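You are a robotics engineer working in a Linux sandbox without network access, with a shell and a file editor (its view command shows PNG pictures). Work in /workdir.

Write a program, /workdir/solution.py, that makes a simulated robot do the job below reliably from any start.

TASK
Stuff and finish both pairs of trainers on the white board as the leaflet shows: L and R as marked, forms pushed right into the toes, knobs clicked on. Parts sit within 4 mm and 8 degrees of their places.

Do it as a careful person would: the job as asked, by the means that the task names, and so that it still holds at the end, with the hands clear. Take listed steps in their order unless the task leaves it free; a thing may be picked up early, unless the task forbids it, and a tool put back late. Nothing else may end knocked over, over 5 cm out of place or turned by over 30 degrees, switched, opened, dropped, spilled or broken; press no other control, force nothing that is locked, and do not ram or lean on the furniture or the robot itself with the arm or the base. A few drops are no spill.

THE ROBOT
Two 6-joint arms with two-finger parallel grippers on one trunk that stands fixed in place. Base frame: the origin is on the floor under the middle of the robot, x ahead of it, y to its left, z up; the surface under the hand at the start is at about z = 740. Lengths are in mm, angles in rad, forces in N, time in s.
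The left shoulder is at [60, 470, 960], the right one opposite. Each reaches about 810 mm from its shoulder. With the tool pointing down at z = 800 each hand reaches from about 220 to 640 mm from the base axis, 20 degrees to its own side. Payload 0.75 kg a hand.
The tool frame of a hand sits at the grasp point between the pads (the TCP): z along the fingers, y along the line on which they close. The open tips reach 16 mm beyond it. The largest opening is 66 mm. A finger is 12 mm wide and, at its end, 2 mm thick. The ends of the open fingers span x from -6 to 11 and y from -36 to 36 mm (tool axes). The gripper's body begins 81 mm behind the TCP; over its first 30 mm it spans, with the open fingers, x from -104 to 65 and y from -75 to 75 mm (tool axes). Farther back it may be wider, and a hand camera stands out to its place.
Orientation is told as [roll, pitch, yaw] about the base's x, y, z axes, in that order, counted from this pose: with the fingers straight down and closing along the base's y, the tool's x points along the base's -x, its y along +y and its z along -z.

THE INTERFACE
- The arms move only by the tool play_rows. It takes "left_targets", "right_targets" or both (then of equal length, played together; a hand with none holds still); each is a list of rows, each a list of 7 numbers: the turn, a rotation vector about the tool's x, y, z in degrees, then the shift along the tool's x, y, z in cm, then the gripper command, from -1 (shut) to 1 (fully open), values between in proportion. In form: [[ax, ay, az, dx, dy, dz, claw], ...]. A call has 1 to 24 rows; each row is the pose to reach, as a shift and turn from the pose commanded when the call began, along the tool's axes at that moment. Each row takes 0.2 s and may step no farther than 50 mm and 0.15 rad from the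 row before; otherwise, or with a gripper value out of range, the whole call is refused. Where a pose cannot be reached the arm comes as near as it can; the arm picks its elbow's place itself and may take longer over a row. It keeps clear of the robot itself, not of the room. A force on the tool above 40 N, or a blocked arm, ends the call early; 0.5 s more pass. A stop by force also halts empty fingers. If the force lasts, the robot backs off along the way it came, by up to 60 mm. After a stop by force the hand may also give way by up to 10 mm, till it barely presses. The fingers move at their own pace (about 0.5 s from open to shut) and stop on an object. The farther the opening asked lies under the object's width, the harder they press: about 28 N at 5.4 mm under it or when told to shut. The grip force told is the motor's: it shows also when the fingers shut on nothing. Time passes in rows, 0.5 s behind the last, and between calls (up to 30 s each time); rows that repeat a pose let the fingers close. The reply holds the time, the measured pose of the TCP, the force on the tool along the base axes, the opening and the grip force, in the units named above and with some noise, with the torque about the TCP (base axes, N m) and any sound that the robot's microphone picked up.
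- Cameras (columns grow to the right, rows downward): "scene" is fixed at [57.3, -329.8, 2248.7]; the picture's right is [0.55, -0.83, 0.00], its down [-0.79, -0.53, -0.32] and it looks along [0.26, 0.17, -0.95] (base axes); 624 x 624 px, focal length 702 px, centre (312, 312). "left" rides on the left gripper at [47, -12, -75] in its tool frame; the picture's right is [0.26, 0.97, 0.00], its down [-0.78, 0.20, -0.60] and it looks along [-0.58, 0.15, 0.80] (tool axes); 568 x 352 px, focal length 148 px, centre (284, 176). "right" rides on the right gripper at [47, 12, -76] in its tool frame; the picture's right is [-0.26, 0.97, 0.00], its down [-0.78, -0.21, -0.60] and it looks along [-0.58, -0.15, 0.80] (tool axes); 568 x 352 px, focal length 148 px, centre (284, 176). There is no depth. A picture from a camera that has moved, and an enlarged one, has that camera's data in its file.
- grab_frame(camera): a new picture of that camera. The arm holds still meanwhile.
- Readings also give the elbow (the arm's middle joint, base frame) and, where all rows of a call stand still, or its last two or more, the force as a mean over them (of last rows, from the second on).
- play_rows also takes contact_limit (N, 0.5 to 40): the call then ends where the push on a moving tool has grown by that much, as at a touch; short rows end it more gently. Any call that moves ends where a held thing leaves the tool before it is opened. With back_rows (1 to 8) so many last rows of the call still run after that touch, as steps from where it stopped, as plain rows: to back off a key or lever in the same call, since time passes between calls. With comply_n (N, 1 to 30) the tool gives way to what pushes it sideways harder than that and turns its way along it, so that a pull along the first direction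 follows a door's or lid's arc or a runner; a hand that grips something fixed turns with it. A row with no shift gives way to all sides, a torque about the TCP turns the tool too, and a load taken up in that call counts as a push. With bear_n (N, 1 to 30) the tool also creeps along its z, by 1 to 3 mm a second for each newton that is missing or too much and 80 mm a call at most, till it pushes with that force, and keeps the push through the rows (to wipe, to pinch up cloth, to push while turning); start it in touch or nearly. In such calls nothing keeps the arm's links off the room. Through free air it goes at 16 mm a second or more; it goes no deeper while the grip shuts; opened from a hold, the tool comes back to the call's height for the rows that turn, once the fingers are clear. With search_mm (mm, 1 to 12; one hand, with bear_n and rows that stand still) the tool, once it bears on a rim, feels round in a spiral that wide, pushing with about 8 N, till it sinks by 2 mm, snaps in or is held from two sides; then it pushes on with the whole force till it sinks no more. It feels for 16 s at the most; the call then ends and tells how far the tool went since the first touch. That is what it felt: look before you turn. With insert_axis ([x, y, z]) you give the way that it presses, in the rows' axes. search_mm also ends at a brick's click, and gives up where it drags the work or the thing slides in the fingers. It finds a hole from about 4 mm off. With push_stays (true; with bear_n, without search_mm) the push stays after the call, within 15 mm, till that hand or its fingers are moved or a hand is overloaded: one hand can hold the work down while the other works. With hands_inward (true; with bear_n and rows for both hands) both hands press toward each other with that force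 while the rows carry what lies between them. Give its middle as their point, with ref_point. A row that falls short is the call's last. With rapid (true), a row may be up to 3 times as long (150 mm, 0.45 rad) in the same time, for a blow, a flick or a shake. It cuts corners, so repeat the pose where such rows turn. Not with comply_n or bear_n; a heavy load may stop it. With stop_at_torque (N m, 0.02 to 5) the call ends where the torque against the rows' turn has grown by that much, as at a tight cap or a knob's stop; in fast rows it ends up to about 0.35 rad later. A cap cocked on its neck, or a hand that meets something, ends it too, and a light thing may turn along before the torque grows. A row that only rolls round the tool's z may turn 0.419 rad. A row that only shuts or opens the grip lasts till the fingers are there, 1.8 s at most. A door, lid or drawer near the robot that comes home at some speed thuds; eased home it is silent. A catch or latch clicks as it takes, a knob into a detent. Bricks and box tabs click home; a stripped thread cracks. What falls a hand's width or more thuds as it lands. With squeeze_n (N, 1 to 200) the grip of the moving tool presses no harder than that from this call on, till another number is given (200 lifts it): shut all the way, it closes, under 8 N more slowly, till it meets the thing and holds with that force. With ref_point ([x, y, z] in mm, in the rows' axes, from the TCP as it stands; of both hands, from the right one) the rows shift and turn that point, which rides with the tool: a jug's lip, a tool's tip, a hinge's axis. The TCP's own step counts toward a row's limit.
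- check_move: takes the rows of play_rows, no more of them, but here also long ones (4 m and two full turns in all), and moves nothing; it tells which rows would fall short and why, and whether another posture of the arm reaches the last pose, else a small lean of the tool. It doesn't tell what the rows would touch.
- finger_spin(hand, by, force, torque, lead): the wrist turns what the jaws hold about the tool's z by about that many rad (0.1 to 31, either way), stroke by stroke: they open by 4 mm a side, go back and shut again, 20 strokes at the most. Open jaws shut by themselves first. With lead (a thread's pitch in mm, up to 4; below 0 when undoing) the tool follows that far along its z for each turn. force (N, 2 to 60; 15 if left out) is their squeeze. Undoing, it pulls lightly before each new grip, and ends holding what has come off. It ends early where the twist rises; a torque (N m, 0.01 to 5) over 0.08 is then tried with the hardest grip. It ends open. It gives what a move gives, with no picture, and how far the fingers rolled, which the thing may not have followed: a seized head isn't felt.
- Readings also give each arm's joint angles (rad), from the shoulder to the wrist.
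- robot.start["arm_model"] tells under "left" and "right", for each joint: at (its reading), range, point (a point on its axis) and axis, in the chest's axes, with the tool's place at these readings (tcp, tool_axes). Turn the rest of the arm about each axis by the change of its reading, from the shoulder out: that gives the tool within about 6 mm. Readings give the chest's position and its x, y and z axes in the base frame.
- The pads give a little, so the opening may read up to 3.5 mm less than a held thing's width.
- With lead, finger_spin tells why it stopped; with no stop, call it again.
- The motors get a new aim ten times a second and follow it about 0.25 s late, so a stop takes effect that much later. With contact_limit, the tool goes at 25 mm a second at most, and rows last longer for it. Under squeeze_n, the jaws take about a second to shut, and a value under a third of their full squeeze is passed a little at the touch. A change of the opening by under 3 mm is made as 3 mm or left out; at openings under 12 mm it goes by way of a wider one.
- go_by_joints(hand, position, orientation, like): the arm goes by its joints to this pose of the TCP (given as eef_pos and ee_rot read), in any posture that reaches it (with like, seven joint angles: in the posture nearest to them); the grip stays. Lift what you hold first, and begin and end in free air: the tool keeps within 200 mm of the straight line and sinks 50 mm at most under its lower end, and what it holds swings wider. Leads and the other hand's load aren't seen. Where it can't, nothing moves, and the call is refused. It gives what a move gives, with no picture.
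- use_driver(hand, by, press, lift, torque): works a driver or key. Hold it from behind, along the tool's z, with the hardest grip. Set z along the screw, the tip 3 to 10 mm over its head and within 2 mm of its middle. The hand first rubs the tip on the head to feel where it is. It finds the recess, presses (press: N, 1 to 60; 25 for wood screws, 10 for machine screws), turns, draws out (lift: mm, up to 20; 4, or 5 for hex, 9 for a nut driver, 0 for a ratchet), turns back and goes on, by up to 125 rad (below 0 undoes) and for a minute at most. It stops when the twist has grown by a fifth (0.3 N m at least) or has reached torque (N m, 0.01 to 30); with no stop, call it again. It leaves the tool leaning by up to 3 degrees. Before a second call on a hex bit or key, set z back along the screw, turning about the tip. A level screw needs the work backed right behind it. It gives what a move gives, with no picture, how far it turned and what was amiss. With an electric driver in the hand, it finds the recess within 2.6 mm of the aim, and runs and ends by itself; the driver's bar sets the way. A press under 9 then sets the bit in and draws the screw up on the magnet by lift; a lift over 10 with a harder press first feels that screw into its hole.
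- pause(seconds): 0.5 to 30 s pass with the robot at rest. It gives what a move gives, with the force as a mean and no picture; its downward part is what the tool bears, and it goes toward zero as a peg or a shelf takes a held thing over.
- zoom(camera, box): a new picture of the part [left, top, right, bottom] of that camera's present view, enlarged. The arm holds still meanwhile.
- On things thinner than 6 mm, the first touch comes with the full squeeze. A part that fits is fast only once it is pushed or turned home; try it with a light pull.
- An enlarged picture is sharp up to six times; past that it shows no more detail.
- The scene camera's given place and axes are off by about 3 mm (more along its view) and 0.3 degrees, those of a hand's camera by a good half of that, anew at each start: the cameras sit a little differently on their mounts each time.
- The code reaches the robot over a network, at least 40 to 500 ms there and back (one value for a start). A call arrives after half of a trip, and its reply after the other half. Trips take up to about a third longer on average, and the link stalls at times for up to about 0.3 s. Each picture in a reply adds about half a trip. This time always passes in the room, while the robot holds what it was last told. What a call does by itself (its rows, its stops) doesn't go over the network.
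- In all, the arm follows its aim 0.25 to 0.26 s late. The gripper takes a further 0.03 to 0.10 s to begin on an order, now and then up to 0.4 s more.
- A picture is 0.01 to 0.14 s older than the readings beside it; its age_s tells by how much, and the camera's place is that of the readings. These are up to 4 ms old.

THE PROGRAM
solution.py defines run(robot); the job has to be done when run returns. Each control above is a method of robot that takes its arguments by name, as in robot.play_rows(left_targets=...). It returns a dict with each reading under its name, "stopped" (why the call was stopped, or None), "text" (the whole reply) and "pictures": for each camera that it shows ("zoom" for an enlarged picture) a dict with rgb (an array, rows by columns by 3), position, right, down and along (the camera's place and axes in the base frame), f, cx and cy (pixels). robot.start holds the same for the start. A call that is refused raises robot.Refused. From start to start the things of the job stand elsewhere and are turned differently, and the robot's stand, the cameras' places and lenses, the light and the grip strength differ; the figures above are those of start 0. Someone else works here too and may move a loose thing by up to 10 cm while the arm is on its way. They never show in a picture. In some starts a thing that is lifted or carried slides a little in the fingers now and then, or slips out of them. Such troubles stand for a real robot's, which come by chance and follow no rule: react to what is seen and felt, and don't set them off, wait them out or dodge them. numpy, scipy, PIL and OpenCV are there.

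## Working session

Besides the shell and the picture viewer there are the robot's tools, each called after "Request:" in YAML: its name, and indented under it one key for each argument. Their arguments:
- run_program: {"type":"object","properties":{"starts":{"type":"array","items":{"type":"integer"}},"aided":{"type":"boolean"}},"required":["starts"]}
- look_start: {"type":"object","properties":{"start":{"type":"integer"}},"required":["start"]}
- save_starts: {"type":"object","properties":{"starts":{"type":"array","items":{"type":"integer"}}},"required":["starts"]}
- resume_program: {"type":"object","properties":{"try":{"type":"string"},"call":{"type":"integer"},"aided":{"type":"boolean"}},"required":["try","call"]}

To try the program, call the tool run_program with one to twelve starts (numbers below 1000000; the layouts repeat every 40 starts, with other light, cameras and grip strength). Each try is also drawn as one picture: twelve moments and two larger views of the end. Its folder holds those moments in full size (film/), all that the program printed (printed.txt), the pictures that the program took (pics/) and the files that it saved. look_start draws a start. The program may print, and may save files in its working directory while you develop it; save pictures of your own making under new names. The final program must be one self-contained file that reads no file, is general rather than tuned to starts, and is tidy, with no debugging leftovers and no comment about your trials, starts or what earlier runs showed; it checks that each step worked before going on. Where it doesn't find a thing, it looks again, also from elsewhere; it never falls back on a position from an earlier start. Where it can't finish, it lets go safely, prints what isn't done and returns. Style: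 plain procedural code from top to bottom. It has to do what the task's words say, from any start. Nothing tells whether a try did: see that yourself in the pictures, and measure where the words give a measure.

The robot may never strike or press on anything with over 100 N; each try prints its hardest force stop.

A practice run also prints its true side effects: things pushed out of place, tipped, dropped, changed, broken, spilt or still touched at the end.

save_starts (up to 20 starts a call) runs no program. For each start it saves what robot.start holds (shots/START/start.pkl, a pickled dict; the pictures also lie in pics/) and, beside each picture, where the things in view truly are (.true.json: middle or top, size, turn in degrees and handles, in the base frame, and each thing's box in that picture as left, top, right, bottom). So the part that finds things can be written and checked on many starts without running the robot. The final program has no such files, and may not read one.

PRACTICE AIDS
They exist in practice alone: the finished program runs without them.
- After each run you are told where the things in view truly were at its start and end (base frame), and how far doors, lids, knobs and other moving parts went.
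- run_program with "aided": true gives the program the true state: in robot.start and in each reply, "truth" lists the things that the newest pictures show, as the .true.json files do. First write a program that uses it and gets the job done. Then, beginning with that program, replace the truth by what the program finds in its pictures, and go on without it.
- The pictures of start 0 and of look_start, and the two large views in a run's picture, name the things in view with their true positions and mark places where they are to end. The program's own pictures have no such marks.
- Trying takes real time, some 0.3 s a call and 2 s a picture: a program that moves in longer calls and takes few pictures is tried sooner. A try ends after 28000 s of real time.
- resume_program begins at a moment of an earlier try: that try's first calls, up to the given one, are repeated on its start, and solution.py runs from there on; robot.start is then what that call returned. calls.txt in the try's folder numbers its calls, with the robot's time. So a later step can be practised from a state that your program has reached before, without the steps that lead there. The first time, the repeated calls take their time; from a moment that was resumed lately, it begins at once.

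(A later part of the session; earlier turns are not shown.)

Request:
run_program:
  starts: [81,83,85,86,89,90,92,93,94,96,97,98]
  aided: true

```text
start 81: the program ran to its end; ended at 917 s after 587 calls; force stops 0; side effects: none; picture: runs/069_start81/film.png
truly, at the start (base frame, mm): small black trainer middle [491.0, -329.0, 787.0], turned -92.0 degrees; small shoe form middle [285.0, 421.0, 756.0], turned -172.0 degrees; small black trainer middle [460.0, 386.0, 787.0], turned -85.0 degrees; small shoe form middle [289.0, 219.0, 756.0], turned 11.0 degrees; small orange trainer middle [469.0, 241.0, 787.0], turned -85.0 degrees; small shoe form middle [315.0, -292.0, 756.0], turned 7.0 degrees; small orange trainer middle [577.0, -501.0, 787.0], turned 61.0 degrees; small shoe form middle [293.0, -433.0, 756.0], turned 121.0 degrees; black size ring middle [229.0, -149.0, 747.0], turned -90.0 degrees; orange size ring middle [225.0, -286.0, 747.0], turned 106.0 degrees; yellow lot card middle [268.0, -203.0, 782.0], turned 0.0 degrees; lacing knob middle [258.0, 135.0, 746.0], turned -90.0 degrees; lacing knob middle [244.0, 63.0, 746.0], turned 14.0 degrees; lacing knob middle [271.0, -43.0, 746.0], turned 27.0 degrees; lacing knob middle [235.0, -103.0, 746.0], turned 8.0 degrees; small black left trainer tongue middle [493.0, -328.0, 805.0], turned to 0.0 degrees (shut -40.0, open 75.0)
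truly, at the end (base frame, mm): small black trainer middle [439.0, 114.0, 795.0], turned -90.0 degrees; small shoe form middle [486.0, 112.0, 783.0], turned -94.0 degrees; small black trainer middle [439.0, 16.0, 795.0], turned -91.0 degrees; small shoe form middle [485.0, 13.0, 783.0], turned -90.0 degrees; small orange trainer middle [440.0, -85.0, 795.0], turned -90.0 degrees; small shoe form middle [486.0, -86.0, 783.0], turned -88.0 degrees; small orange trainer middle [439.0, -184.0, 795.0], turned -91.0 degrees; small shoe form middle [486.0, -184.0, 783.0], turned -87.0 degrees; black size ring middle [229.0, -149.0, 747.0], turned -90.0 degrees; orange size ring middle [225.0, -286.0, 747.0], turned 106.0 degrees; yellow lot card middle [268.0, -203.0, 782.0], turned 0.0 degrees; lacing knob middle [258.0, 135.0, 746.0], turned -90.0 degrees; lacing knob middle [244.0, 63.0, 746.0], turned 14.0 degrees; lacing knob middle [271.0, -43.0, 746.0], turned 27.0 degrees; lacing knob middle [235.0, -103.0, 746.0], turned 8.0 degrees
truly, parts that move: small black left trainer tongue turns from -40 (shut) to 75 (open) degrees: 0 at the start, -0.3 to 55.6 on the way, 1.7 at the end; small orange left trainer tongue turns from -40 (shut) to 75 (open) degrees: 0 at the start, -11.6 to 54.3 on the way, 1.8 at the end; small orange right trainer tongue turns from -40 (shut) to 75 (open) degrees: 0 at the start, -0.3 to 55 on the way, 1.7 at the end; small black right trainer tongue turns from -40 (shut) to 75 (open) degrees: 0 at the start, -7.8 to 54.3 on the way, -0.6 at the end
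Trouble: the orange L shoe is not where it was

start 83: the program ran to its end; ended at 1311 s after 765 calls; force stops 0; side effects: none; picture: runs/069_start83/film.png
truly, at the start (base frame, mm): small black trainer middle [591.0, -303.0, 787.0], turned -63.0 degrees; small shoe form middle [494.0, 424.0, 756.0], turned 129.0 degrees; small black trainer middle [725.0, 436.0, 787.0], turned 48.0 degrees; small shoe form middle [472.0, 287.0, 756.0], turned -153.0 degrees; small orange trainer middle [657.0, 233.0, 787.0], turned 79.0 degrees; small shoe form middle [407.0, -296.0, 756.0], turned 19.0 degrees; small orange trainer middle [675.0, -515.0, 787.0], turned 101.0 degrees; small shoe form middle [410.0, -450.0, 756.0], turned 4.0 degrees; black size ring middle [423.0, -134.0, 747.0], turned -43.0 degrees; orange size ring middle [386.0, -80.0, 747.0], turned -86.0 degrees; yellow lot card middle [413.0, -195.0, 782.0], turned -5.0 degrees; lacing knob middle [422.0, 150.0, 746.0], turned -76.0 degrees; lacing knob middle [440.0, 64.0, 746.0], turned -53.0 degrees; lacing knob middle [379.0, 20.0, 746.0], turned 79.0 degrees; lacing knob middle [431.0, -21.0, 746.0], turned -29.0 degrees; card stand middle [413.0, -195.0, 749.0], turned -5.0 degrees
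truly, at the end (base frame, mm): small black trainer middle [589.0, 116.0, 795.0], turned -90.0 degrees; small black trainer middle [590.0, 16.0, 795.0], turned -90.0 degrees; small shoe form middle [635.0, 114.0, 783.0], turned -93.0 degrees; small orange trainer middle [591.0, -87.0, 795.0], turned -90.0 degrees; small shoe form middle [635.0, -184.0, 783.0], turned -85.0 degrees; small orange trainer middle [589.0, -184.0, 795.0], turned -90.0 degrees; black size ring middle [423.0, -134.0, 747.0], turned -43.0 degrees; orange size ring middle [386.0, -80.0, 747.0], turned -86.0 degrees; yellow lot card middle [413.0, -195.0, 782.0], turned -5.0 degrees; lacing knob middle [422.0, 150.0, 746.0], turned -76.0 degrees; lacing knob middle [440.0, 64.0, 746.0], turned -53.0 degrees; lacing knob middle [379.0, 20.0, 746.0], turned 79.0 degrees; lacing knob middle [431.0, -21.0, 746.0], turned -29.0 degrees
truly, parts that move: small orange left trainer tongue turns from -40 (shut) to 75 (open) degrees: 0 at the start, -1.2 to 54.1 on the way, 1.5 at the end; small black left trainer tongue turns from -40 (shut) to 75 (open) degrees: 0 at the start, -0.3 to 54.1 on the way, 1.8 at the end; small orange right trainer tongue turns from -40 (shut) to 75 (open) degrees: 0 at the start, -0.3 to 54.1 on the way, 1.8 at the end; small black right trainer tongue turns from -40 (shut) to 75 (open) degrees: 0 at the start, -0.8 to 63.3 on the way, 0.7 at the end

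start 85: the program ran to its end; ended at 1127 s after 653 calls; force stops 0; side effects: none; picture: runs/069_start85/film.png
truly, at the start (base frame, mm): small black trainer middle [595.0, -205.0, 787.0], turned -94.0 degrees; small shoe form middle [388.0, 520.0, 756.0], turned 73.0 degrees; small black trainer middle [555.0, 537.0, 787.0], turned -160.0 degrees; small shoe form middle [351.0, 362.0, 756.0], turned -8.0 degrees; small orange trainer middle [598.0, 357.0, 787.0], turned -88.0 degrees; small shoe form middle [390.0, -206.0, 756.0], turned 9.0 degrees; small orange trainer middle [526.0, -325.0, 787.0], turned -88.0 degrees; small shoe form middle [401.0, -468.0, 756.0], turned 161.0 degrees; black size ring middle [310.0, -232.0, 747.0], turned 147.0 degrees; orange size ring middle [366.0, 19.0, 747.0], turned -58.0 degrees; yellow lot card middle [351.0, -101.0, 782.0], turned 5.0 degrees; lacing knob middle [376.0, 238.0, 746.0], turned 94.0 degrees; lacing knob middle [337.0, 184.0, 746.0], turned -103.0 degrees; lacing knob middle [335.0, 135.0, 746.0], turned -5.0 degrees; lacing knob middle [395.0, 102.0, 746.0], turned 97.0 degrees; card stand middle [351.0, -101.0, 749.0], turned 5.0 degrees
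truly, at the end (base frame, mm): small black trainer middle [539.0, 214.0, 795.0], turned -90.0 degrees; small shoe form middle [587.0, 115.0, 783.0], turned -94.0 degrees; small black trainer middle [540.0, 117.0, 795.0], turned -92.0 degrees; small shoe form middle [587.0, 212.0, 783.0], turned -92.0 degrees; small orange trainer middle [541.0, 15.0, 795.0], turned -90.0 degrees; small shoe form middle [586.0, -85.0, 783.0], turned -89.0 degrees; small orange trainer middle [540.0, -86.0, 795.0], turned -90.0 degrees; black size ring middle [310.0, -232.0, 747.0], turned 147.0 degrees; orange size ring middle [366.0, 19.0, 747.0], turned -58.0 degrees; yellow lot card middle [351.0, -101.0, 782.0], turned 5.0 degrees; lacing knob middle [376.0, 238.0, 746.0], turned 94.0 degrees; lacing knob middle [337.0, 184.0, 746.0], turned -103.0 degrees; lacing knob middle [335.0, 135.0, 746.0], turned -5.0 degrees; lacing knob middle [395.0, 102.0, 746.0], turned 97.0 degrees
truly, parts that move: small orange left trainer tongue turns from -40 (shut) to 75 (open) degrees: 0 at the start, -0.5 to 56.9 on the way, 0.7 at the end; small black left trainer tongue turns from -40 (shut) to 75 (open) degrees: 0 at the start, -0.3 to 54.1 on the way, 1.6 at the end; small black right trainer tongue turns from -40 (shut) to 75 (open) degrees: 0 at the start, -1.2 to 55 on the way, -1.2 at the end; small orange right trainer tongue turns from -40 (shut) to 75 (open) degrees: 0 at the start, -0.3 to 54.1 on the way, 1.3 at the end

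start 86: the program ran to its end; ended at 1123 s after 722 calls; force stops 0; side effects: none; picture: runs/069_start86/film.png
truly, at the start (base frame, mm): small black trainer middle [584.0, -252.0, 787.0], turned -90.0 degrees; small shoe form middle [455.0, 475.0, 756.0], turned -19.0 degrees; small black trainer middle [639.0, 444.0, 787.0], turned -107.0 degrees; small shoe form middle [420.0, 271.0, 756.0], turned 177.0 degrees; small orange trainer middle [586.0, 282.0, 787.0], turned -93.0 degrees; small shoe form middle [409.0, -289.0, 756.0], turned 1.0 degrees; small orange trainer middle [609.0, -479.0, 787.0], turned -120.0 degrees; small shoe form middle [422.0, -424.0, 756.0], turned -20.0 degrees; black size ring middle [398.0, -86.0, 747.0], turned 142.0 degrees; orange size ring middle [433.0, -30.0, 747.0], turned -113.0 degrees; yellow lot card middle [401.0, -145.0, 782.0], turned 0.0 degrees; lacing knob middle [412.0, 177.0, 746.0], turned -155.0 degrees; lacing knob middle [402.0, 128.0, 746.0], turned -93.0 degrees; lacing knob middle [429.0, 73.0, 746.0], turned -141.0 degrees; lacing knob middle [404.0, 23.0, 746.0], turned -97.0 degrees; card stand middle [401.0, -145.0, 749.0], turned 0.0 degrees
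truly, at the end (base frame, mm): small black trainer middle [590.0, 166.0, 795.0], turned -91.0 degrees; small shoe form middle [639.0, 163.0, 783.0], turned -93.0 degrees; small black trainer middle [589.0, 66.0, 795.0], turned -91.0 degrees; small shoe form middle [635.0, 65.0, 783.0], turned -89.0 degrees; small orange trainer middle [590.0, -37.0, 795.0], turned -89.0 degrees; small shoe form middle [635.0, -134.0, 783.0], turned -84.0 degrees; small orange trainer middle [589.0, -135.0, 795.0], turned -90.0 degrees; small shoe form middle [636.0, -36.0, 783.0], turned -87.0 degrees; black size ring middle [398.0, -86.0, 747.0], turned 142.0 degrees; orange size ring middle [433.0, -30.0, 747.0], turned -113.0 degrees; yellow lot card middle [401.0, -145.0, 782.0], turned 0.0 degrees; lacing knob middle [412.0, 177.0, 746.0], turned -155.0 degrees; lacing knob middle [402.0, 128.0, 746.0], turned -93.0 degrees; lacing knob middle [429.0, 73.0, 746.0], turned -141.0 degrees; lacing knob middle [404.0, 23.0, 746.0], turned -97.0 degrees
truly, parts that move: small orange left trainer tongue turns from -40 (shut) to 75 (open) degrees: 0 at the start, -1 to 54.4 on the way, 1.7 at the end; small black left trainer tongue turns from -40 (shut) to 75 (open) degrees: 0 at the start, -0.7 to 53.3 on the way, 1.1 at the end; small black right trainer tongue turns from -40 (shut) to 75 (open) degrees: 0 at the start, -0.5 to 59.1 on the way, 1.5 at the end; small orange right trainer tongue turns from -40 (shut) to 75 (open) degrees: 0 at the start, -0.3 to 54.5 on the way, 1.9 at the end

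start 89: the program ran to its end; ended at 1048 s after 680 calls; force stops 0; side effects: none; picture: runs/069_start89/film.png
truly, at the start (base frame, mm): small black trainer middle [491.0, -357.0, 787.0], turned 80.0 degrees; small shoe form middle [369.0, 351.0, 756.0], turned 157.0 degrees; small black trainer middle [560.0, 343.0, 787.0], turned 108.0 degrees; small shoe form middle [338.0, 193.0, 756.0], turned -168.0 degrees; small orange trainer middle [534.0, 177.0, 787.0], turned -98.0 degrees; small shoe form middle [314.0, -373.0, 756.0], turned 5.0 degrees; small orange trainer middle [489.0, -556.0, 787.0], turned 180.0 degrees; small shoe form middle [349.0, -532.0, 756.0], turned 82.0 degrees; black size ring middle [339.0, -186.0, 747.0], turned -42.0 degrees; orange size ring middle [283.0, -181.0, 747.0], turned -95.0 degrees; yellow lot card middle [298.0, -252.0, 782.0], turned 0.0 degrees; lacing knob middle [322.0, 91.0, 746.0], turned 58.0 degrees; lacing knob middle [286.0, 38.0, 746.0], turned 100.0 degrees; lacing knob middle [344.0, 7.0, 746.0], turned -3.0 degrees; lacing knob middle [336.0, -72.0, 746.0], turned -59.0 degrees; small black left trainer tongue middle [489.0, -357.0, 805.0], turned to 0.0 degrees (shut -40.0, open 75.0)
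truly, at the end (base frame, mm): small black trainer middle [491.0, 66.0, 795.0], turned -89.0 degrees; small shoe form middle [537.0, 65.0, 783.0], turned -92.0 degrees; small black trainer middle [489.0, -36.0, 795.0], turned -90.0 degrees; small shoe form middle [538.0, -234.0, 783.0], turned -87.0 degrees; small orange trainer middle [488.0, -135.0, 795.0], turned -91.0 degrees; small shoe form middle [533.0, -134.0, 783.0], turned -91.0 degrees; small orange trainer middle [491.0, -235.0, 795.0], turned -90.0 degrees; black size ring middle [339.0, -186.0, 747.0], turned -42.0 degrees; orange size ring middle [283.0, -181.0, 747.0], turned -95.0 degrees; yellow lot card middle [298.0, -252.0, 782.0], turned 0.0 degrees; lacing knob middle [322.0, 91.0, 746.0], turned 58.0 degrees; lacing knob middle [286.0, 38.0, 746.0], turned 100.0 degrees; lacing knob middle [344.0, 7.0, 746.0], turned -3.0 degrees; lacing knob middle [336.0, -72.0, 746.0], turned -59.0 degrees
truly, parts that move: small black left trainer tongue turns from -40 (shut) to 75 (open) degrees: 0 at the start, -1.2 to 52.3 on the way, -0.4 at the end; small orange right trainer tongue turns from -40 (shut) to 75 (open) degrees: 0 at the start, -0.3 to 54.2 on the way, 1.9 at the end; small orange left trainer tongue turns from -40 (shut) to 75 (open) degrees: 0 at the start, -5.2 to 54.4 on the way, 1.8 at the end; small black right trainer tongue turns from -40 (shut) to 75 (open) degrees: 0 at the start, -0.3 to 53.9 on the way, 0.8 at the end

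start 90: the program ran to its end; ended at 1103 s after 603 calls; force stops 0; side effects: none; picture: runs/069_start90/film.png
truly, at the start (base frame, mm): small black trainer middle [513.0, -194.0, 787.0], turned -89.0 degrees; small shoe form middle [369.0, 603.0, 756.0], turned -40.0 degrees; small black trainer middle [583.0, 594.0, 787.0], turned 62.0 degrees; small shoe form middle [329.0, 383.0, 756.0], turned 173.0 degrees; small orange trainer middle [520.0, 395.0, 787.0], turned -103.0 degrees; small shoe form middle [325.0, -134.0, 756.0], turned 22.0 degrees; small orange trainer middle [533.0, -375.0, 787.0], turned 175.0 degrees; small shoe form middle [330.0, -287.0, 756.0], turned -27.0 degrees; black size ring middle [335.0, 59.0, 747.0], turned 122.0 degrees; orange size ring middle [263.0, 281.0, 747.0], turned 103.0 degrees; yellow lot card middle [320.0, -37.0, 782.0], turned -6.0 degrees; lacing knob middle [329.0, 297.0, 746.0], turned -91.0 degrees; lacing knob middle [338.0, 237.0, 746.0], turned -109.0 degrees; lacing knob middle [320.0, 180.0, 746.0], turned 158.0 degrees; lacing knob middle [307.0, 111.0, 746.0], turned -101.0 degrees; card stand middle [320.0, -37.0, 749.0], turned -6.0 degrees
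truly, at the end (base frame, mm): small black trainer middle [490.0, 265.0, 795.0], turned -89.0 degrees; small shoe form middle [535.0, 163.0, 783.0], turned -89.0 degrees; small black trainer middle [490.0, 165.0, 795.0], turned -89.0 degrees; small shoe form middle [537.0, 265.0, 783.0], turned -91.0 degrees; small orange trainer middle [491.0, 66.0, 795.0], turned -90.0 degrees; small shoe form middle [539.0, 64.0, 783.0], turned -92.0 degrees; small orange trainer middle [490.0, -35.0, 795.0], turned -90.0 degrees; small shoe form middle [534.0, -37.0, 783.0], turned -90.0 degrees; black size ring middle [335.0, 59.0, 747.0], turned 122.0 degrees; orange size ring middle [263.0, 281.0, 747.0], turned 103.0 degrees; yellow lot card middle [320.0, -37.0, 782.0], turned -6.0 degrees; lacing knob middle [329.0, 297.0, 746.0], turned -91.0 degrees; lacing knob middle [338.0, 237.0, 746.0], turned -109.0 degrees; lacing knob middle [320.0, 180.0, 746.0], turned 158.0 degrees; lacing knob middle [307.0, 111.0, 746.0], turned -101.0 degrees
truly, parts that move: small orange left trainer tongue turns from -40 (shut) to 75 (open) degrees: 0 at the start, -10 to 54.3 on the way, 1.6 at the end; small black left trainer tongue turns from -40 (shut) to 75 (open) degrees: 0 at the start, -3.5 to 53.8 on the way, 1.5 at the end; small black right trainer tongue turns from -40 (shut) to 75 (open) degrees: 0 at the start, -0.3 to 54.5 on the way, 1.9 at the end; small orange right trainer tongue turns from -40 (shut) to 75 (open) degrees: 0 at the start, -0.4 to 55 on the way, 1.5 at the end
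Trouble: the form is not where it was

start 92: the program ran to its end; ended at 1404 s after 874 calls; force stops 0; side effects: none; picture: runs/069_start92/film.png
truly, at the start (base frame, mm): small black trainer middle [624.0, -252.0, 787.0], turned 73.0 degrees; small shoe form middle [473.0, 474.0, 756.0], turned -6.0 degrees; small black trainer middle [673.0, 539.0, 787.0], turned 171.0 degrees; small shoe form middle [485.0, 340.0, 756.0], turned 164.0 degrees; small orange trainer middle [691.0, 354.0, 787.0], turned -91.0 degrees; small shoe form middle [411.0, -201.0, 756.0], turned -8.0 degrees; small orange trainer middle [672.0, -402.0, 787.0], turned 85.0 degrees; small shoe form middle [426.0, -368.0, 756.0], turned -20.0 degrees; black size ring middle [396.0, -8.0, 747.0], turned 170.0 degrees; orange size ring middle [408.0, 47.0, 747.0], turned 18.0 degrees; yellow lot card middle [414.0, -74.0, 782.0], turned 24.0 degrees; lacing knob middle [413.0, 285.0, 746.0], turned -83.0 degrees; lacing knob middle [396.0, 181.0, 746.0], turned 112.0 degrees; lacing knob middle [383.0, 101.0, 746.0], turned -58.0 degrees; lacing knob middle [440.0, 105.0, 746.0], turned 22.0 degrees; card stand middle [414.0, -74.0, 749.0], turned 24.0 degrees
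truly, at the end (base frame, mm): small black trainer middle [591.0, 214.0, 795.0], turned -90.0 degrees; small shoe form middle [635.0, 114.0, 783.0], turned -89.0 degrees; small black trainer middle [591.0, 116.0, 795.0], turned -89.0 degrees; small shoe form middle [639.0, 212.0, 783.0], turned -93.0 degrees; small orange trainer middle [589.0, 14.0, 795.0], turned -90.0 degrees; small shoe form middle [635.0, -89.0, 783.0], turned -88.0 degrees; small orange trainer middle [589.0, -86.0, 795.0], turned -90.0 degrees; small shoe form middle [520.0, -386.0, 756.0], turned 66.0 degrees; black size ring middle [396.0, -8.0, 747.0], turned 170.0 degrees; orange size ring middle [408.0, 47.0, 747.0], turned 18.0 degrees; yellow lot card middle [414.0, -74.0, 782.0], turned 24.0 degrees; lacing knob middle [413.0, 285.0, 746.0], turned -83.0 degrees; lacing knob middle [396.0, 181.0, 746.0], turned 112.0 degrees; lacing knob middle [383.0, 101.0, 746.0], turned -58.0 degrees; lacing knob middle [440.0, 105.0, 746.0], turned 22.0 degrees
truly, parts that move: small orange left trainer tongue turns from -40 (shut) to 75 (open) degrees: 0 at the start, 0 to 16.6 on the way, 0.8 at the end; small black left trainer tongue turns from -40 (shut) to 75 (open) degrees: 0 at the start, -0.3 to 54 on the way, 1.7 at the end; small black right trainer tongue turns from -40 (shut) to 75 (open) degrees: 0 at the start, -0.2 to 53.9 on the way, 1.5 at the end; small orange right trainer tongue turns from -40 (shut) to 75 (open) degrees: 0 at the start, -0.5 to 58.2 on the way, 1.4 at the end
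Trouble: the left arm was stopped: out of reach
Trouble: the orange L shoe is not where it was
Trouble: the orange L shoe is not where it was

start 93: the program ran to its end; ended at 1076 s after 731 calls; force stops 0; side effects: none; picture: runs/069_start93/film.png
truly, at the start (base frame, mm): small black trainer middle [564.0, -136.0, 787.0], turned -94.0 degrees; small shoe form middle [372.0, 548.0, 756.0], turned -29.0 degrees; small black trainer middle [601.0, 597.0, 787.0], turned -126.0 degrees; small shoe form middle [365.0, 394.0, 756.0], turned -85.0 degrees; small orange trainer middle [577.0, 393.0, 787.0], turned -105.0 degrees; small shoe form middle [386.0, -168.0, 756.0], turned -3.0 degrees; small orange trainer middle [618.0, -348.0, 787.0], turned 162.0 degrees; small shoe form middle [461.0, -306.0, 756.0], turned 52.0 degrees; black size ring middle [327.0, 24.0, 747.0], turned -58.0 degrees; orange size ring middle [344.0, 90.0, 747.0], turned 43.0 degrees; yellow lot card middle [366.0, -57.0, 782.0], turned 1.0 degrees; lacing knob middle [380.0, 315.0, 746.0], turned 23.0 degrees; lacing knob middle [364.0, 234.0, 746.0], turned 50.0 degrees; lacing knob middle [392.0, 150.0, 746.0], turned 110.0 degrees; lacing knob middle [375.0, 36.0, 746.0], turned -179.0 degrees; card stand middle [366.0, -57.0, 749.0], turned 1.0 degrees
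truly, at the end (base frame, mm): small black trainer middle [540.0, 265.0, 795.0], turned -90.0 degrees; small shoe form middle [588.0, 265.0, 783.0], turned -93.0 degrees; small black trainer middle [541.0, 166.0, 795.0], turned -90.0 degrees; small shoe form middle [585.0, 164.0, 783.0], turned -91.0 degrees; small orange trainer middle [540.0, 65.0, 795.0], turned -90.0 degrees; small shoe form middle [584.0, 63.0, 783.0], turned -93.0 degrees; small orange trainer middle [540.0, -35.0, 795.0], turned -89.0 degrees; small shoe form middle [587.0, -34.0, 783.0], turned -90.0 degrees; black size ring middle [327.0, 24.0, 747.0], turned -58.0 degrees; orange size ring middle [344.0, 90.0, 747.0], turned 43.0 degrees; yellow lot card middle [366.0, -57.0, 782.0], turned 1.0 degrees; lacing knob middle [380.0, 315.0, 746.0], turned 23.0 degrees; lacing knob middle [364.0, 234.0, 746.0], turned 50.0 degrees; lacing knob middle [392.0, 150.0, 746.0], turned 110.0 degrees; lacing knob middle [375.0, 36.0, 746.0], turned -179.0 degrees
truly, parts that move: small orange left trainer tongue turns from -40 (shut) to 75 (open) degrees: 0 at the start, -0.5 to 59.2 on the way, 1.8 at the end; small black left trainer tongue turns from -40 (shut) to 75 (open) degrees: 0 at the start, -1 to 54.4 on the way, 1.8 at the end; small black right trainer tongue turns from -40 (shut) to 75 (open) degrees: 0 at the start, -1.2 to 53.8 on the way, 1.3 at the end; small orange right trainer tongue turns from -40 (shut) to 75 (open) degrees: 0 at the start, 0 to 46.3 on the way, 0.6 at the end
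Trouble: the right arm was stopped: stopped in row 4 (right hand): the held thing left the tool; the commanded pose is now the measured one
Trouble: the right arm was stopped: out of reach

start 94: the program ran to its end; ended at 1510 s after 797 calls; force stops 0; side effects: none; picture: runs/069_start94/film.png
truly, at the start (base frame, mm): small black trainer middle [598.0, -252.0, 787.0], turned -81.0 degrees; small shoe form middle [382.0, 423.0, 756.0], turned 54.0 degrees; small black trainer middle [576.0, 479.0, 787.0], turned 34.0 degrees; small shoe form middle [448.0, 284.0, 756.0], turned 161.0 degrees; small orange trainer middle [663.0, 273.0, 787.0], turned 98.0 degrees; small shoe form middle [435.0, -261.0, 756.0], turned -2.0 degrees; small orange trainer middle [618.0, -413.0, 787.0], turned -68.0 degrees; small shoe form middle [402.0, -432.0, 756.0], turned -4.0 degrees; black size ring middle [432.0, -73.0, 747.0], turned 63.0 degrees; orange size ring middle [367.0, -90.0, 747.0], turned 46.0 degrees; yellow lot card middle [418.0, -153.0, 782.0], turned 0.0 degrees; lacing knob middle [404.0, 187.0, 746.0], turned -23.0 degrees; lacing knob middle [445.0, 117.0, 746.0], turned -78.0 degrees; lacing knob middle [412.0, 67.0, 746.0], turned -154.0 degrees; lacing knob middle [404.0, -16.0, 746.0], turned -70.0 degrees; card stand middle [418.0, -153.0, 749.0], turned 0.0 degrees
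truly, at the end (base frame, mm): small black trainer middle [590.0, 165.0, 795.0], turned -90.0 degrees; small shoe form middle [636.0, 68.0, 783.0], turned -89.0 degrees; small black trainer middle [590.0, 67.0, 795.0], turned -91.0 degrees; small shoe form middle [636.0, 164.0, 783.0], turned -94.0 degrees; small orange trainer middle [589.0, -36.0, 795.0], turned -91.0 degrees; small shoe form middle [635.0, -133.0, 783.0], turned -86.0 degrees; small orange trainer middle [590.0, -135.0, 795.0], turned -90.0 degrees; small shoe form middle [633.0, -35.0, 783.0], turned -92.0 degrees; black size ring middle [432.0, -73.0, 747.0], turned 63.0 degrees; orange size ring middle [367.0, -90.0, 747.0], turned 46.0 degrees; yellow lot card middle [418.0, -153.0, 782.0], turned 0.0 degrees; lacing knob middle [404.0, 187.0, 746.0], turned -23.0 degrees; lacing knob middle [445.0, 117.0, 746.0], turned -78.0 degrees; lacing knob middle [412.0, 67.0, 746.0], turned -154.0 degrees; lacing knob middle [404.0, -16.0, 746.0], turned -70.0 degrees
truly, parts that move: small orange left trainer tongue turns from -40 (shut) to 75 (open) degrees: 0 at the start, -0.8 to 56.2 on the way, 0.6 at the end; small black left trainer tongue turns from -40 (shut) to 75 (open) degrees: 0 at the start, -0.4 to 56.9 on the way, 1.9 at the end; small black right trainer tongue turns from -40 (shut) to 75 (open) degrees: 0 at the start, -0.3 to 53.6 on the way, 1.6 at the end; small orange right trainer tongue turns from -40 (shut) to 75 (open) degrees: 0 at the start, -0.4 to 55.4 on the way, 1.6 at the end
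Trouble: the form is not where it was

start 96: the program ran to its end; ended at 1092 s after 717 calls; force stops 0; side effects: none; picture: runs/069_start96/film.png
truly, at the start (base frame, mm): small black trainer middle [690.0, -251.0, 787.0], turned -99.0 degrees; small shoe form middle [434.0, 490.0, 756.0], turned -134.0 degrees; small black trainer middle [629.0, 483.0, 787.0], turned -141.0 degrees; small shoe form middle [414.0, 316.0, 756.0], turned 162.0 degrees; small orange trainer middle [587.0, 310.0, 787.0], turned -88.0 degrees; small shoe form middle [435.0, -254.0, 756.0], turned -5.0 degrees; small orange trainer middle [708.0, -416.0, 787.0], turned -71.0 degrees; small shoe form middle [458.0, -485.0, 756.0], turned 168.0 degrees; black size ring middle [433.0, 20.0, 747.0], turned 137.0 degrees; orange size ring middle [439.0, -51.0, 747.0], turned 152.0 degrees; yellow lot card middle [407.0, -115.0, 782.0], turned -17.0 degrees; lacing knob middle [390.0, 210.0, 746.0], turned 117.0 degrees; lacing knob middle [444.0, 164.0, 746.0], turned 15.0 degrees; lacing knob middle [432.0, 97.0, 746.0], turned -61.0 degrees; lacing knob middle [381.0, 24.0, 746.0], turned -91.0 degrees; card stand middle [407.0, -115.0, 749.0], turned -17.0 degrees
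truly, at the end (base frame, mm): small black trainer middle [589.0, 164.0, 795.0], turned -90.0 degrees; small shoe form middle [635.0, 164.0, 783.0], turned -92.0 degrees; small black trainer middle [590.0, 65.0, 795.0], turned -90.0 degrees; small shoe form middle [637.0, 68.0, 783.0], turned -89.0 degrees; small orange trainer middle [589.0, -35.0, 795.0], turned -91.0 degrees; small shoe form middle [637.0, -133.0, 783.0], turned -89.0 degrees; small orange trainer middle [591.0, -135.0, 795.0], turned -89.0 degrees; small shoe form middle [634.0, -34.0, 783.0], turned -93.0 degrees; black size ring middle [433.0, 20.0, 747.0], turned 137.0 degrees; orange size ring middle [439.0, -51.0, 747.0], turned 152.0 degrees; yellow lot card middle [407.0, -115.0, 782.0], turned -17.0 degrees; lacing knob middle [390.0, 210.0, 746.0], turned 117.0 degrees; lacing knob middle [444.0, 164.0, 746.0], turned 15.0 degrees; lacing knob middle [432.0, 97.0, 746.0], turned -61.0 degrees; lacing knob middle [381.0, 24.0, 746.0], turned -91.0 degrees
truly, parts that move: small orange left trainer tongue turns from -40 (shut) to 75 (open) degrees: 0 at the start, -0.5 to 58.6 on the way, 1.4 at the end; small black left trainer tongue turns from -40 (shut) to 75 (open) degrees: 0 at the start, -0.3 to 53.9 on the way, 1.7 at the end; small black right trainer tongue turns from -40 (shut) to 75 (open) degrees: 0 at the start, -0.3 to 54.1 on the way, 1.5 at the end; small orange right trainer tongue turns from -40 (shut) to 75 (open) degrees: 0 at the start, -2 to 54.4 on the way, 1.4 at the end

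start 97: the program ran to its end; ended at 1246 s after 801 calls; force stops 0; side effects: none; picture: runs/069_start97/film.png
truly, at the start (base frame, mm): small black trainer middle [558.0, -209.0, 787.0], turned -89.0 degrees; small shoe form middle [406.0, 506.0, 756.0], turned -127.0 degrees; small black trainer middle [635.0, 484.0, 787.0], turned -102.0 degrees; small shoe form middle [359.0, 357.0, 756.0], turned 168.0 degrees; small orange trainer middle [559.0, 309.0, 787.0], turned -93.0 degrees; small shoe form middle [385.0, -205.0, 756.0], turned -176.0 degrees; small orange trainer middle [539.0, -414.0, 787.0], turned 23.0 degrees; small shoe form middle [378.0, -348.0, 756.0], turned 161.0 degrees; black size ring middle [328.0, -12.0, 747.0], turned -171.0 degrees; orange size ring middle [386.0, -20.0, 747.0], turned -111.0 degrees; yellow lot card middle [351.0, -81.0, 782.0], turned -7.0 degrees; lacing knob middle [342.0, 242.0, 746.0], turned -97.0 degrees; lacing knob middle [365.0, 174.0, 746.0], turned -9.0 degrees; lacing knob middle [364.0, 33.0, 746.0], turned -96.0 degrees; lacing knob middle [389.0, 85.0, 746.0], turned 164.0 degrees; card stand middle [351.0, -81.0, 749.0], turned -7.0 degrees
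truly, at the end (base frame, mm): small black trainer middle [540.0, 215.0, 795.0], turned -90.0 degrees; small shoe form middle [588.0, 213.0, 783.0], turned -91.0 degrees; small black trainer middle [540.0, 116.0, 795.0], turned -90.0 degrees; small shoe form middle [585.0, 116.0, 783.0], turned -90.0 degrees; small orange trainer middle [539.0, 14.0, 795.0], turned -89.0 degrees; small shoe form middle [585.0, -86.0, 783.0], turned -83.0 degrees; small orange trainer middle [540.0, -85.0, 795.0], turned -90.0 degrees; small shoe form middle [585.0, 13.0, 783.0], turned -91.0 degrees; black size ring middle [328.0, -12.0, 747.0], turned -171.0 degrees; orange size ring middle [386.0, -20.0, 747.0], turned -111.0 degrees; yellow lot card middle [351.0, -81.0, 782.0], turned -7.0 degrees; lacing knob middle [342.0, 242.0, 746.0], turned -97.0 degrees; lacing knob middle [365.0, 174.0, 746.0], turned -9.0 degrees; lacing knob middle [364.0, 33.0, 746.0], turned -96.0 degrees; lacing knob middle [389.0, 85.0, 746.0], turned 164.0 degrees
truly, parts that move: small orange left trainer tongue turns from -40 (shut) to 75 (open) degrees: 0.1 at the start, -0.9 to 58.2 on the way, 1.5 at the end; small black left trainer tongue turns from -40 (shut) to 75 (open) degrees: 0 at the start, -0.3 to 54.2 on the way, 1.9 at the end; small black right trainer tongue turns from -40 (shut) to 75 (open) degrees: 0 at the start, -0.3 to 54.3 on the way, 0.8 at the end; small orange right trainer tongue turns from -40 (shut) to 75 (open) degrees: 0 at the start, -0.1 to 54.1 on the way, 0.4 at the end

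start 98: the program ran to its end; ended at 1381 s after 842 calls; force stops 0; side effects: none; picture: runs/069_start98/film.png
truly, at the start (base frame, mm): small black trainer middle [605.0, -330.0, 787.0], turned -85.0 degrees; small shoe form middle [409.0, 402.0, 756.0], turned -6.0 degrees; small black trainer middle [617.0, 422.0, 787.0], turned 173.0 degrees; small shoe form middle [423.0, 249.0, 756.0], turned 176.0 degrees; small orange trainer middle [587.0, 236.0, 787.0], turned -97.0 degrees; small shoe form middle [409.0, -315.0, 756.0], turned 0.0 degrees; small orange trainer middle [602.0, -488.0, 787.0], turned 73.0 degrees; small shoe form middle [406.0, -453.0, 756.0], turned 49.0 degrees; black size ring middle [378.0, -123.0, 747.0], turned -177.0 degrees; orange size ring middle [434.0, -84.0, 747.0], turned -72.0 degrees; yellow lot card middle [426.0, -186.0, 782.0], turned -3.0 degrees; lacing knob middle [424.0, 149.0, 746.0], turned -121.0 degrees; lacing knob middle [442.0, 39.0, 746.0], turned -110.0 degrees; lacing knob middle [382.0, 77.0, 746.0], turned 136.0 degrees; lacing knob middle [388.0, 16.0, 746.0], turned -34.0 degrees; card stand middle [426.0, -186.0, 749.0], turned -3.0 degrees
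truly, at the end (base frame, mm): small black trainer middle [590.0, 115.0, 795.0], turned -90.0 degrees; small shoe form middle [635.0, 112.0, 783.0], turned -94.0 degrees; small black trainer middle [591.0, 16.0, 795.0], turned -90.0 degrees; small shoe form middle [639.0, 18.0, 783.0], turned -86.0 degrees; small orange trainer middle [590.0, -87.0, 795.0], turned -89.0 degrees; small shoe form middle [635.0, -187.0, 783.0], turned -89.0 degrees; small orange trainer middle [589.0, -186.0, 795.0], turned -90.0 degrees; black size ring middle [378.0, -123.0, 747.0], turned -177.0 degrees; orange size ring middle [434.0, -84.0, 747.0], turned -72.0 degrees; yellow lot card middle [426.0, -186.0, 782.0], turned -3.0 degrees; lacing knob middle [424.0, 149.0, 746.0], turned -121.0 degrees; lacing knob middle [442.0, 39.0, 746.0], turned -110.0 degrees; lacing knob middle [382.0, 77.0, 746.0], turned 136.0 degrees; lacing knob middle [388.0, 16.0, 746.0], turned -34.0 degrees
truly, parts that move: small orange left trainer tongue turns from -40 (shut) to 75 (open) degrees: 0 at the start, -0.2 to 54 on the way, 1.4 at the end; small black left trainer tongue turns from -40 (shut) to 75 (open) degrees: 0 at the start, -0.3 to 53.4 on the way, 1.5 at the end; small black right trainer tongue turns from -40 (shut) to 75 (open) degrees: 0 at the start, -0.4 to 55 on the way, 1.1 at the end; small orange right trainer tongue turns from -40 (shut) to 75 (open) degrees: 0 at the start, -0.4 to 55.8 on the way, 1.6 at the end
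```

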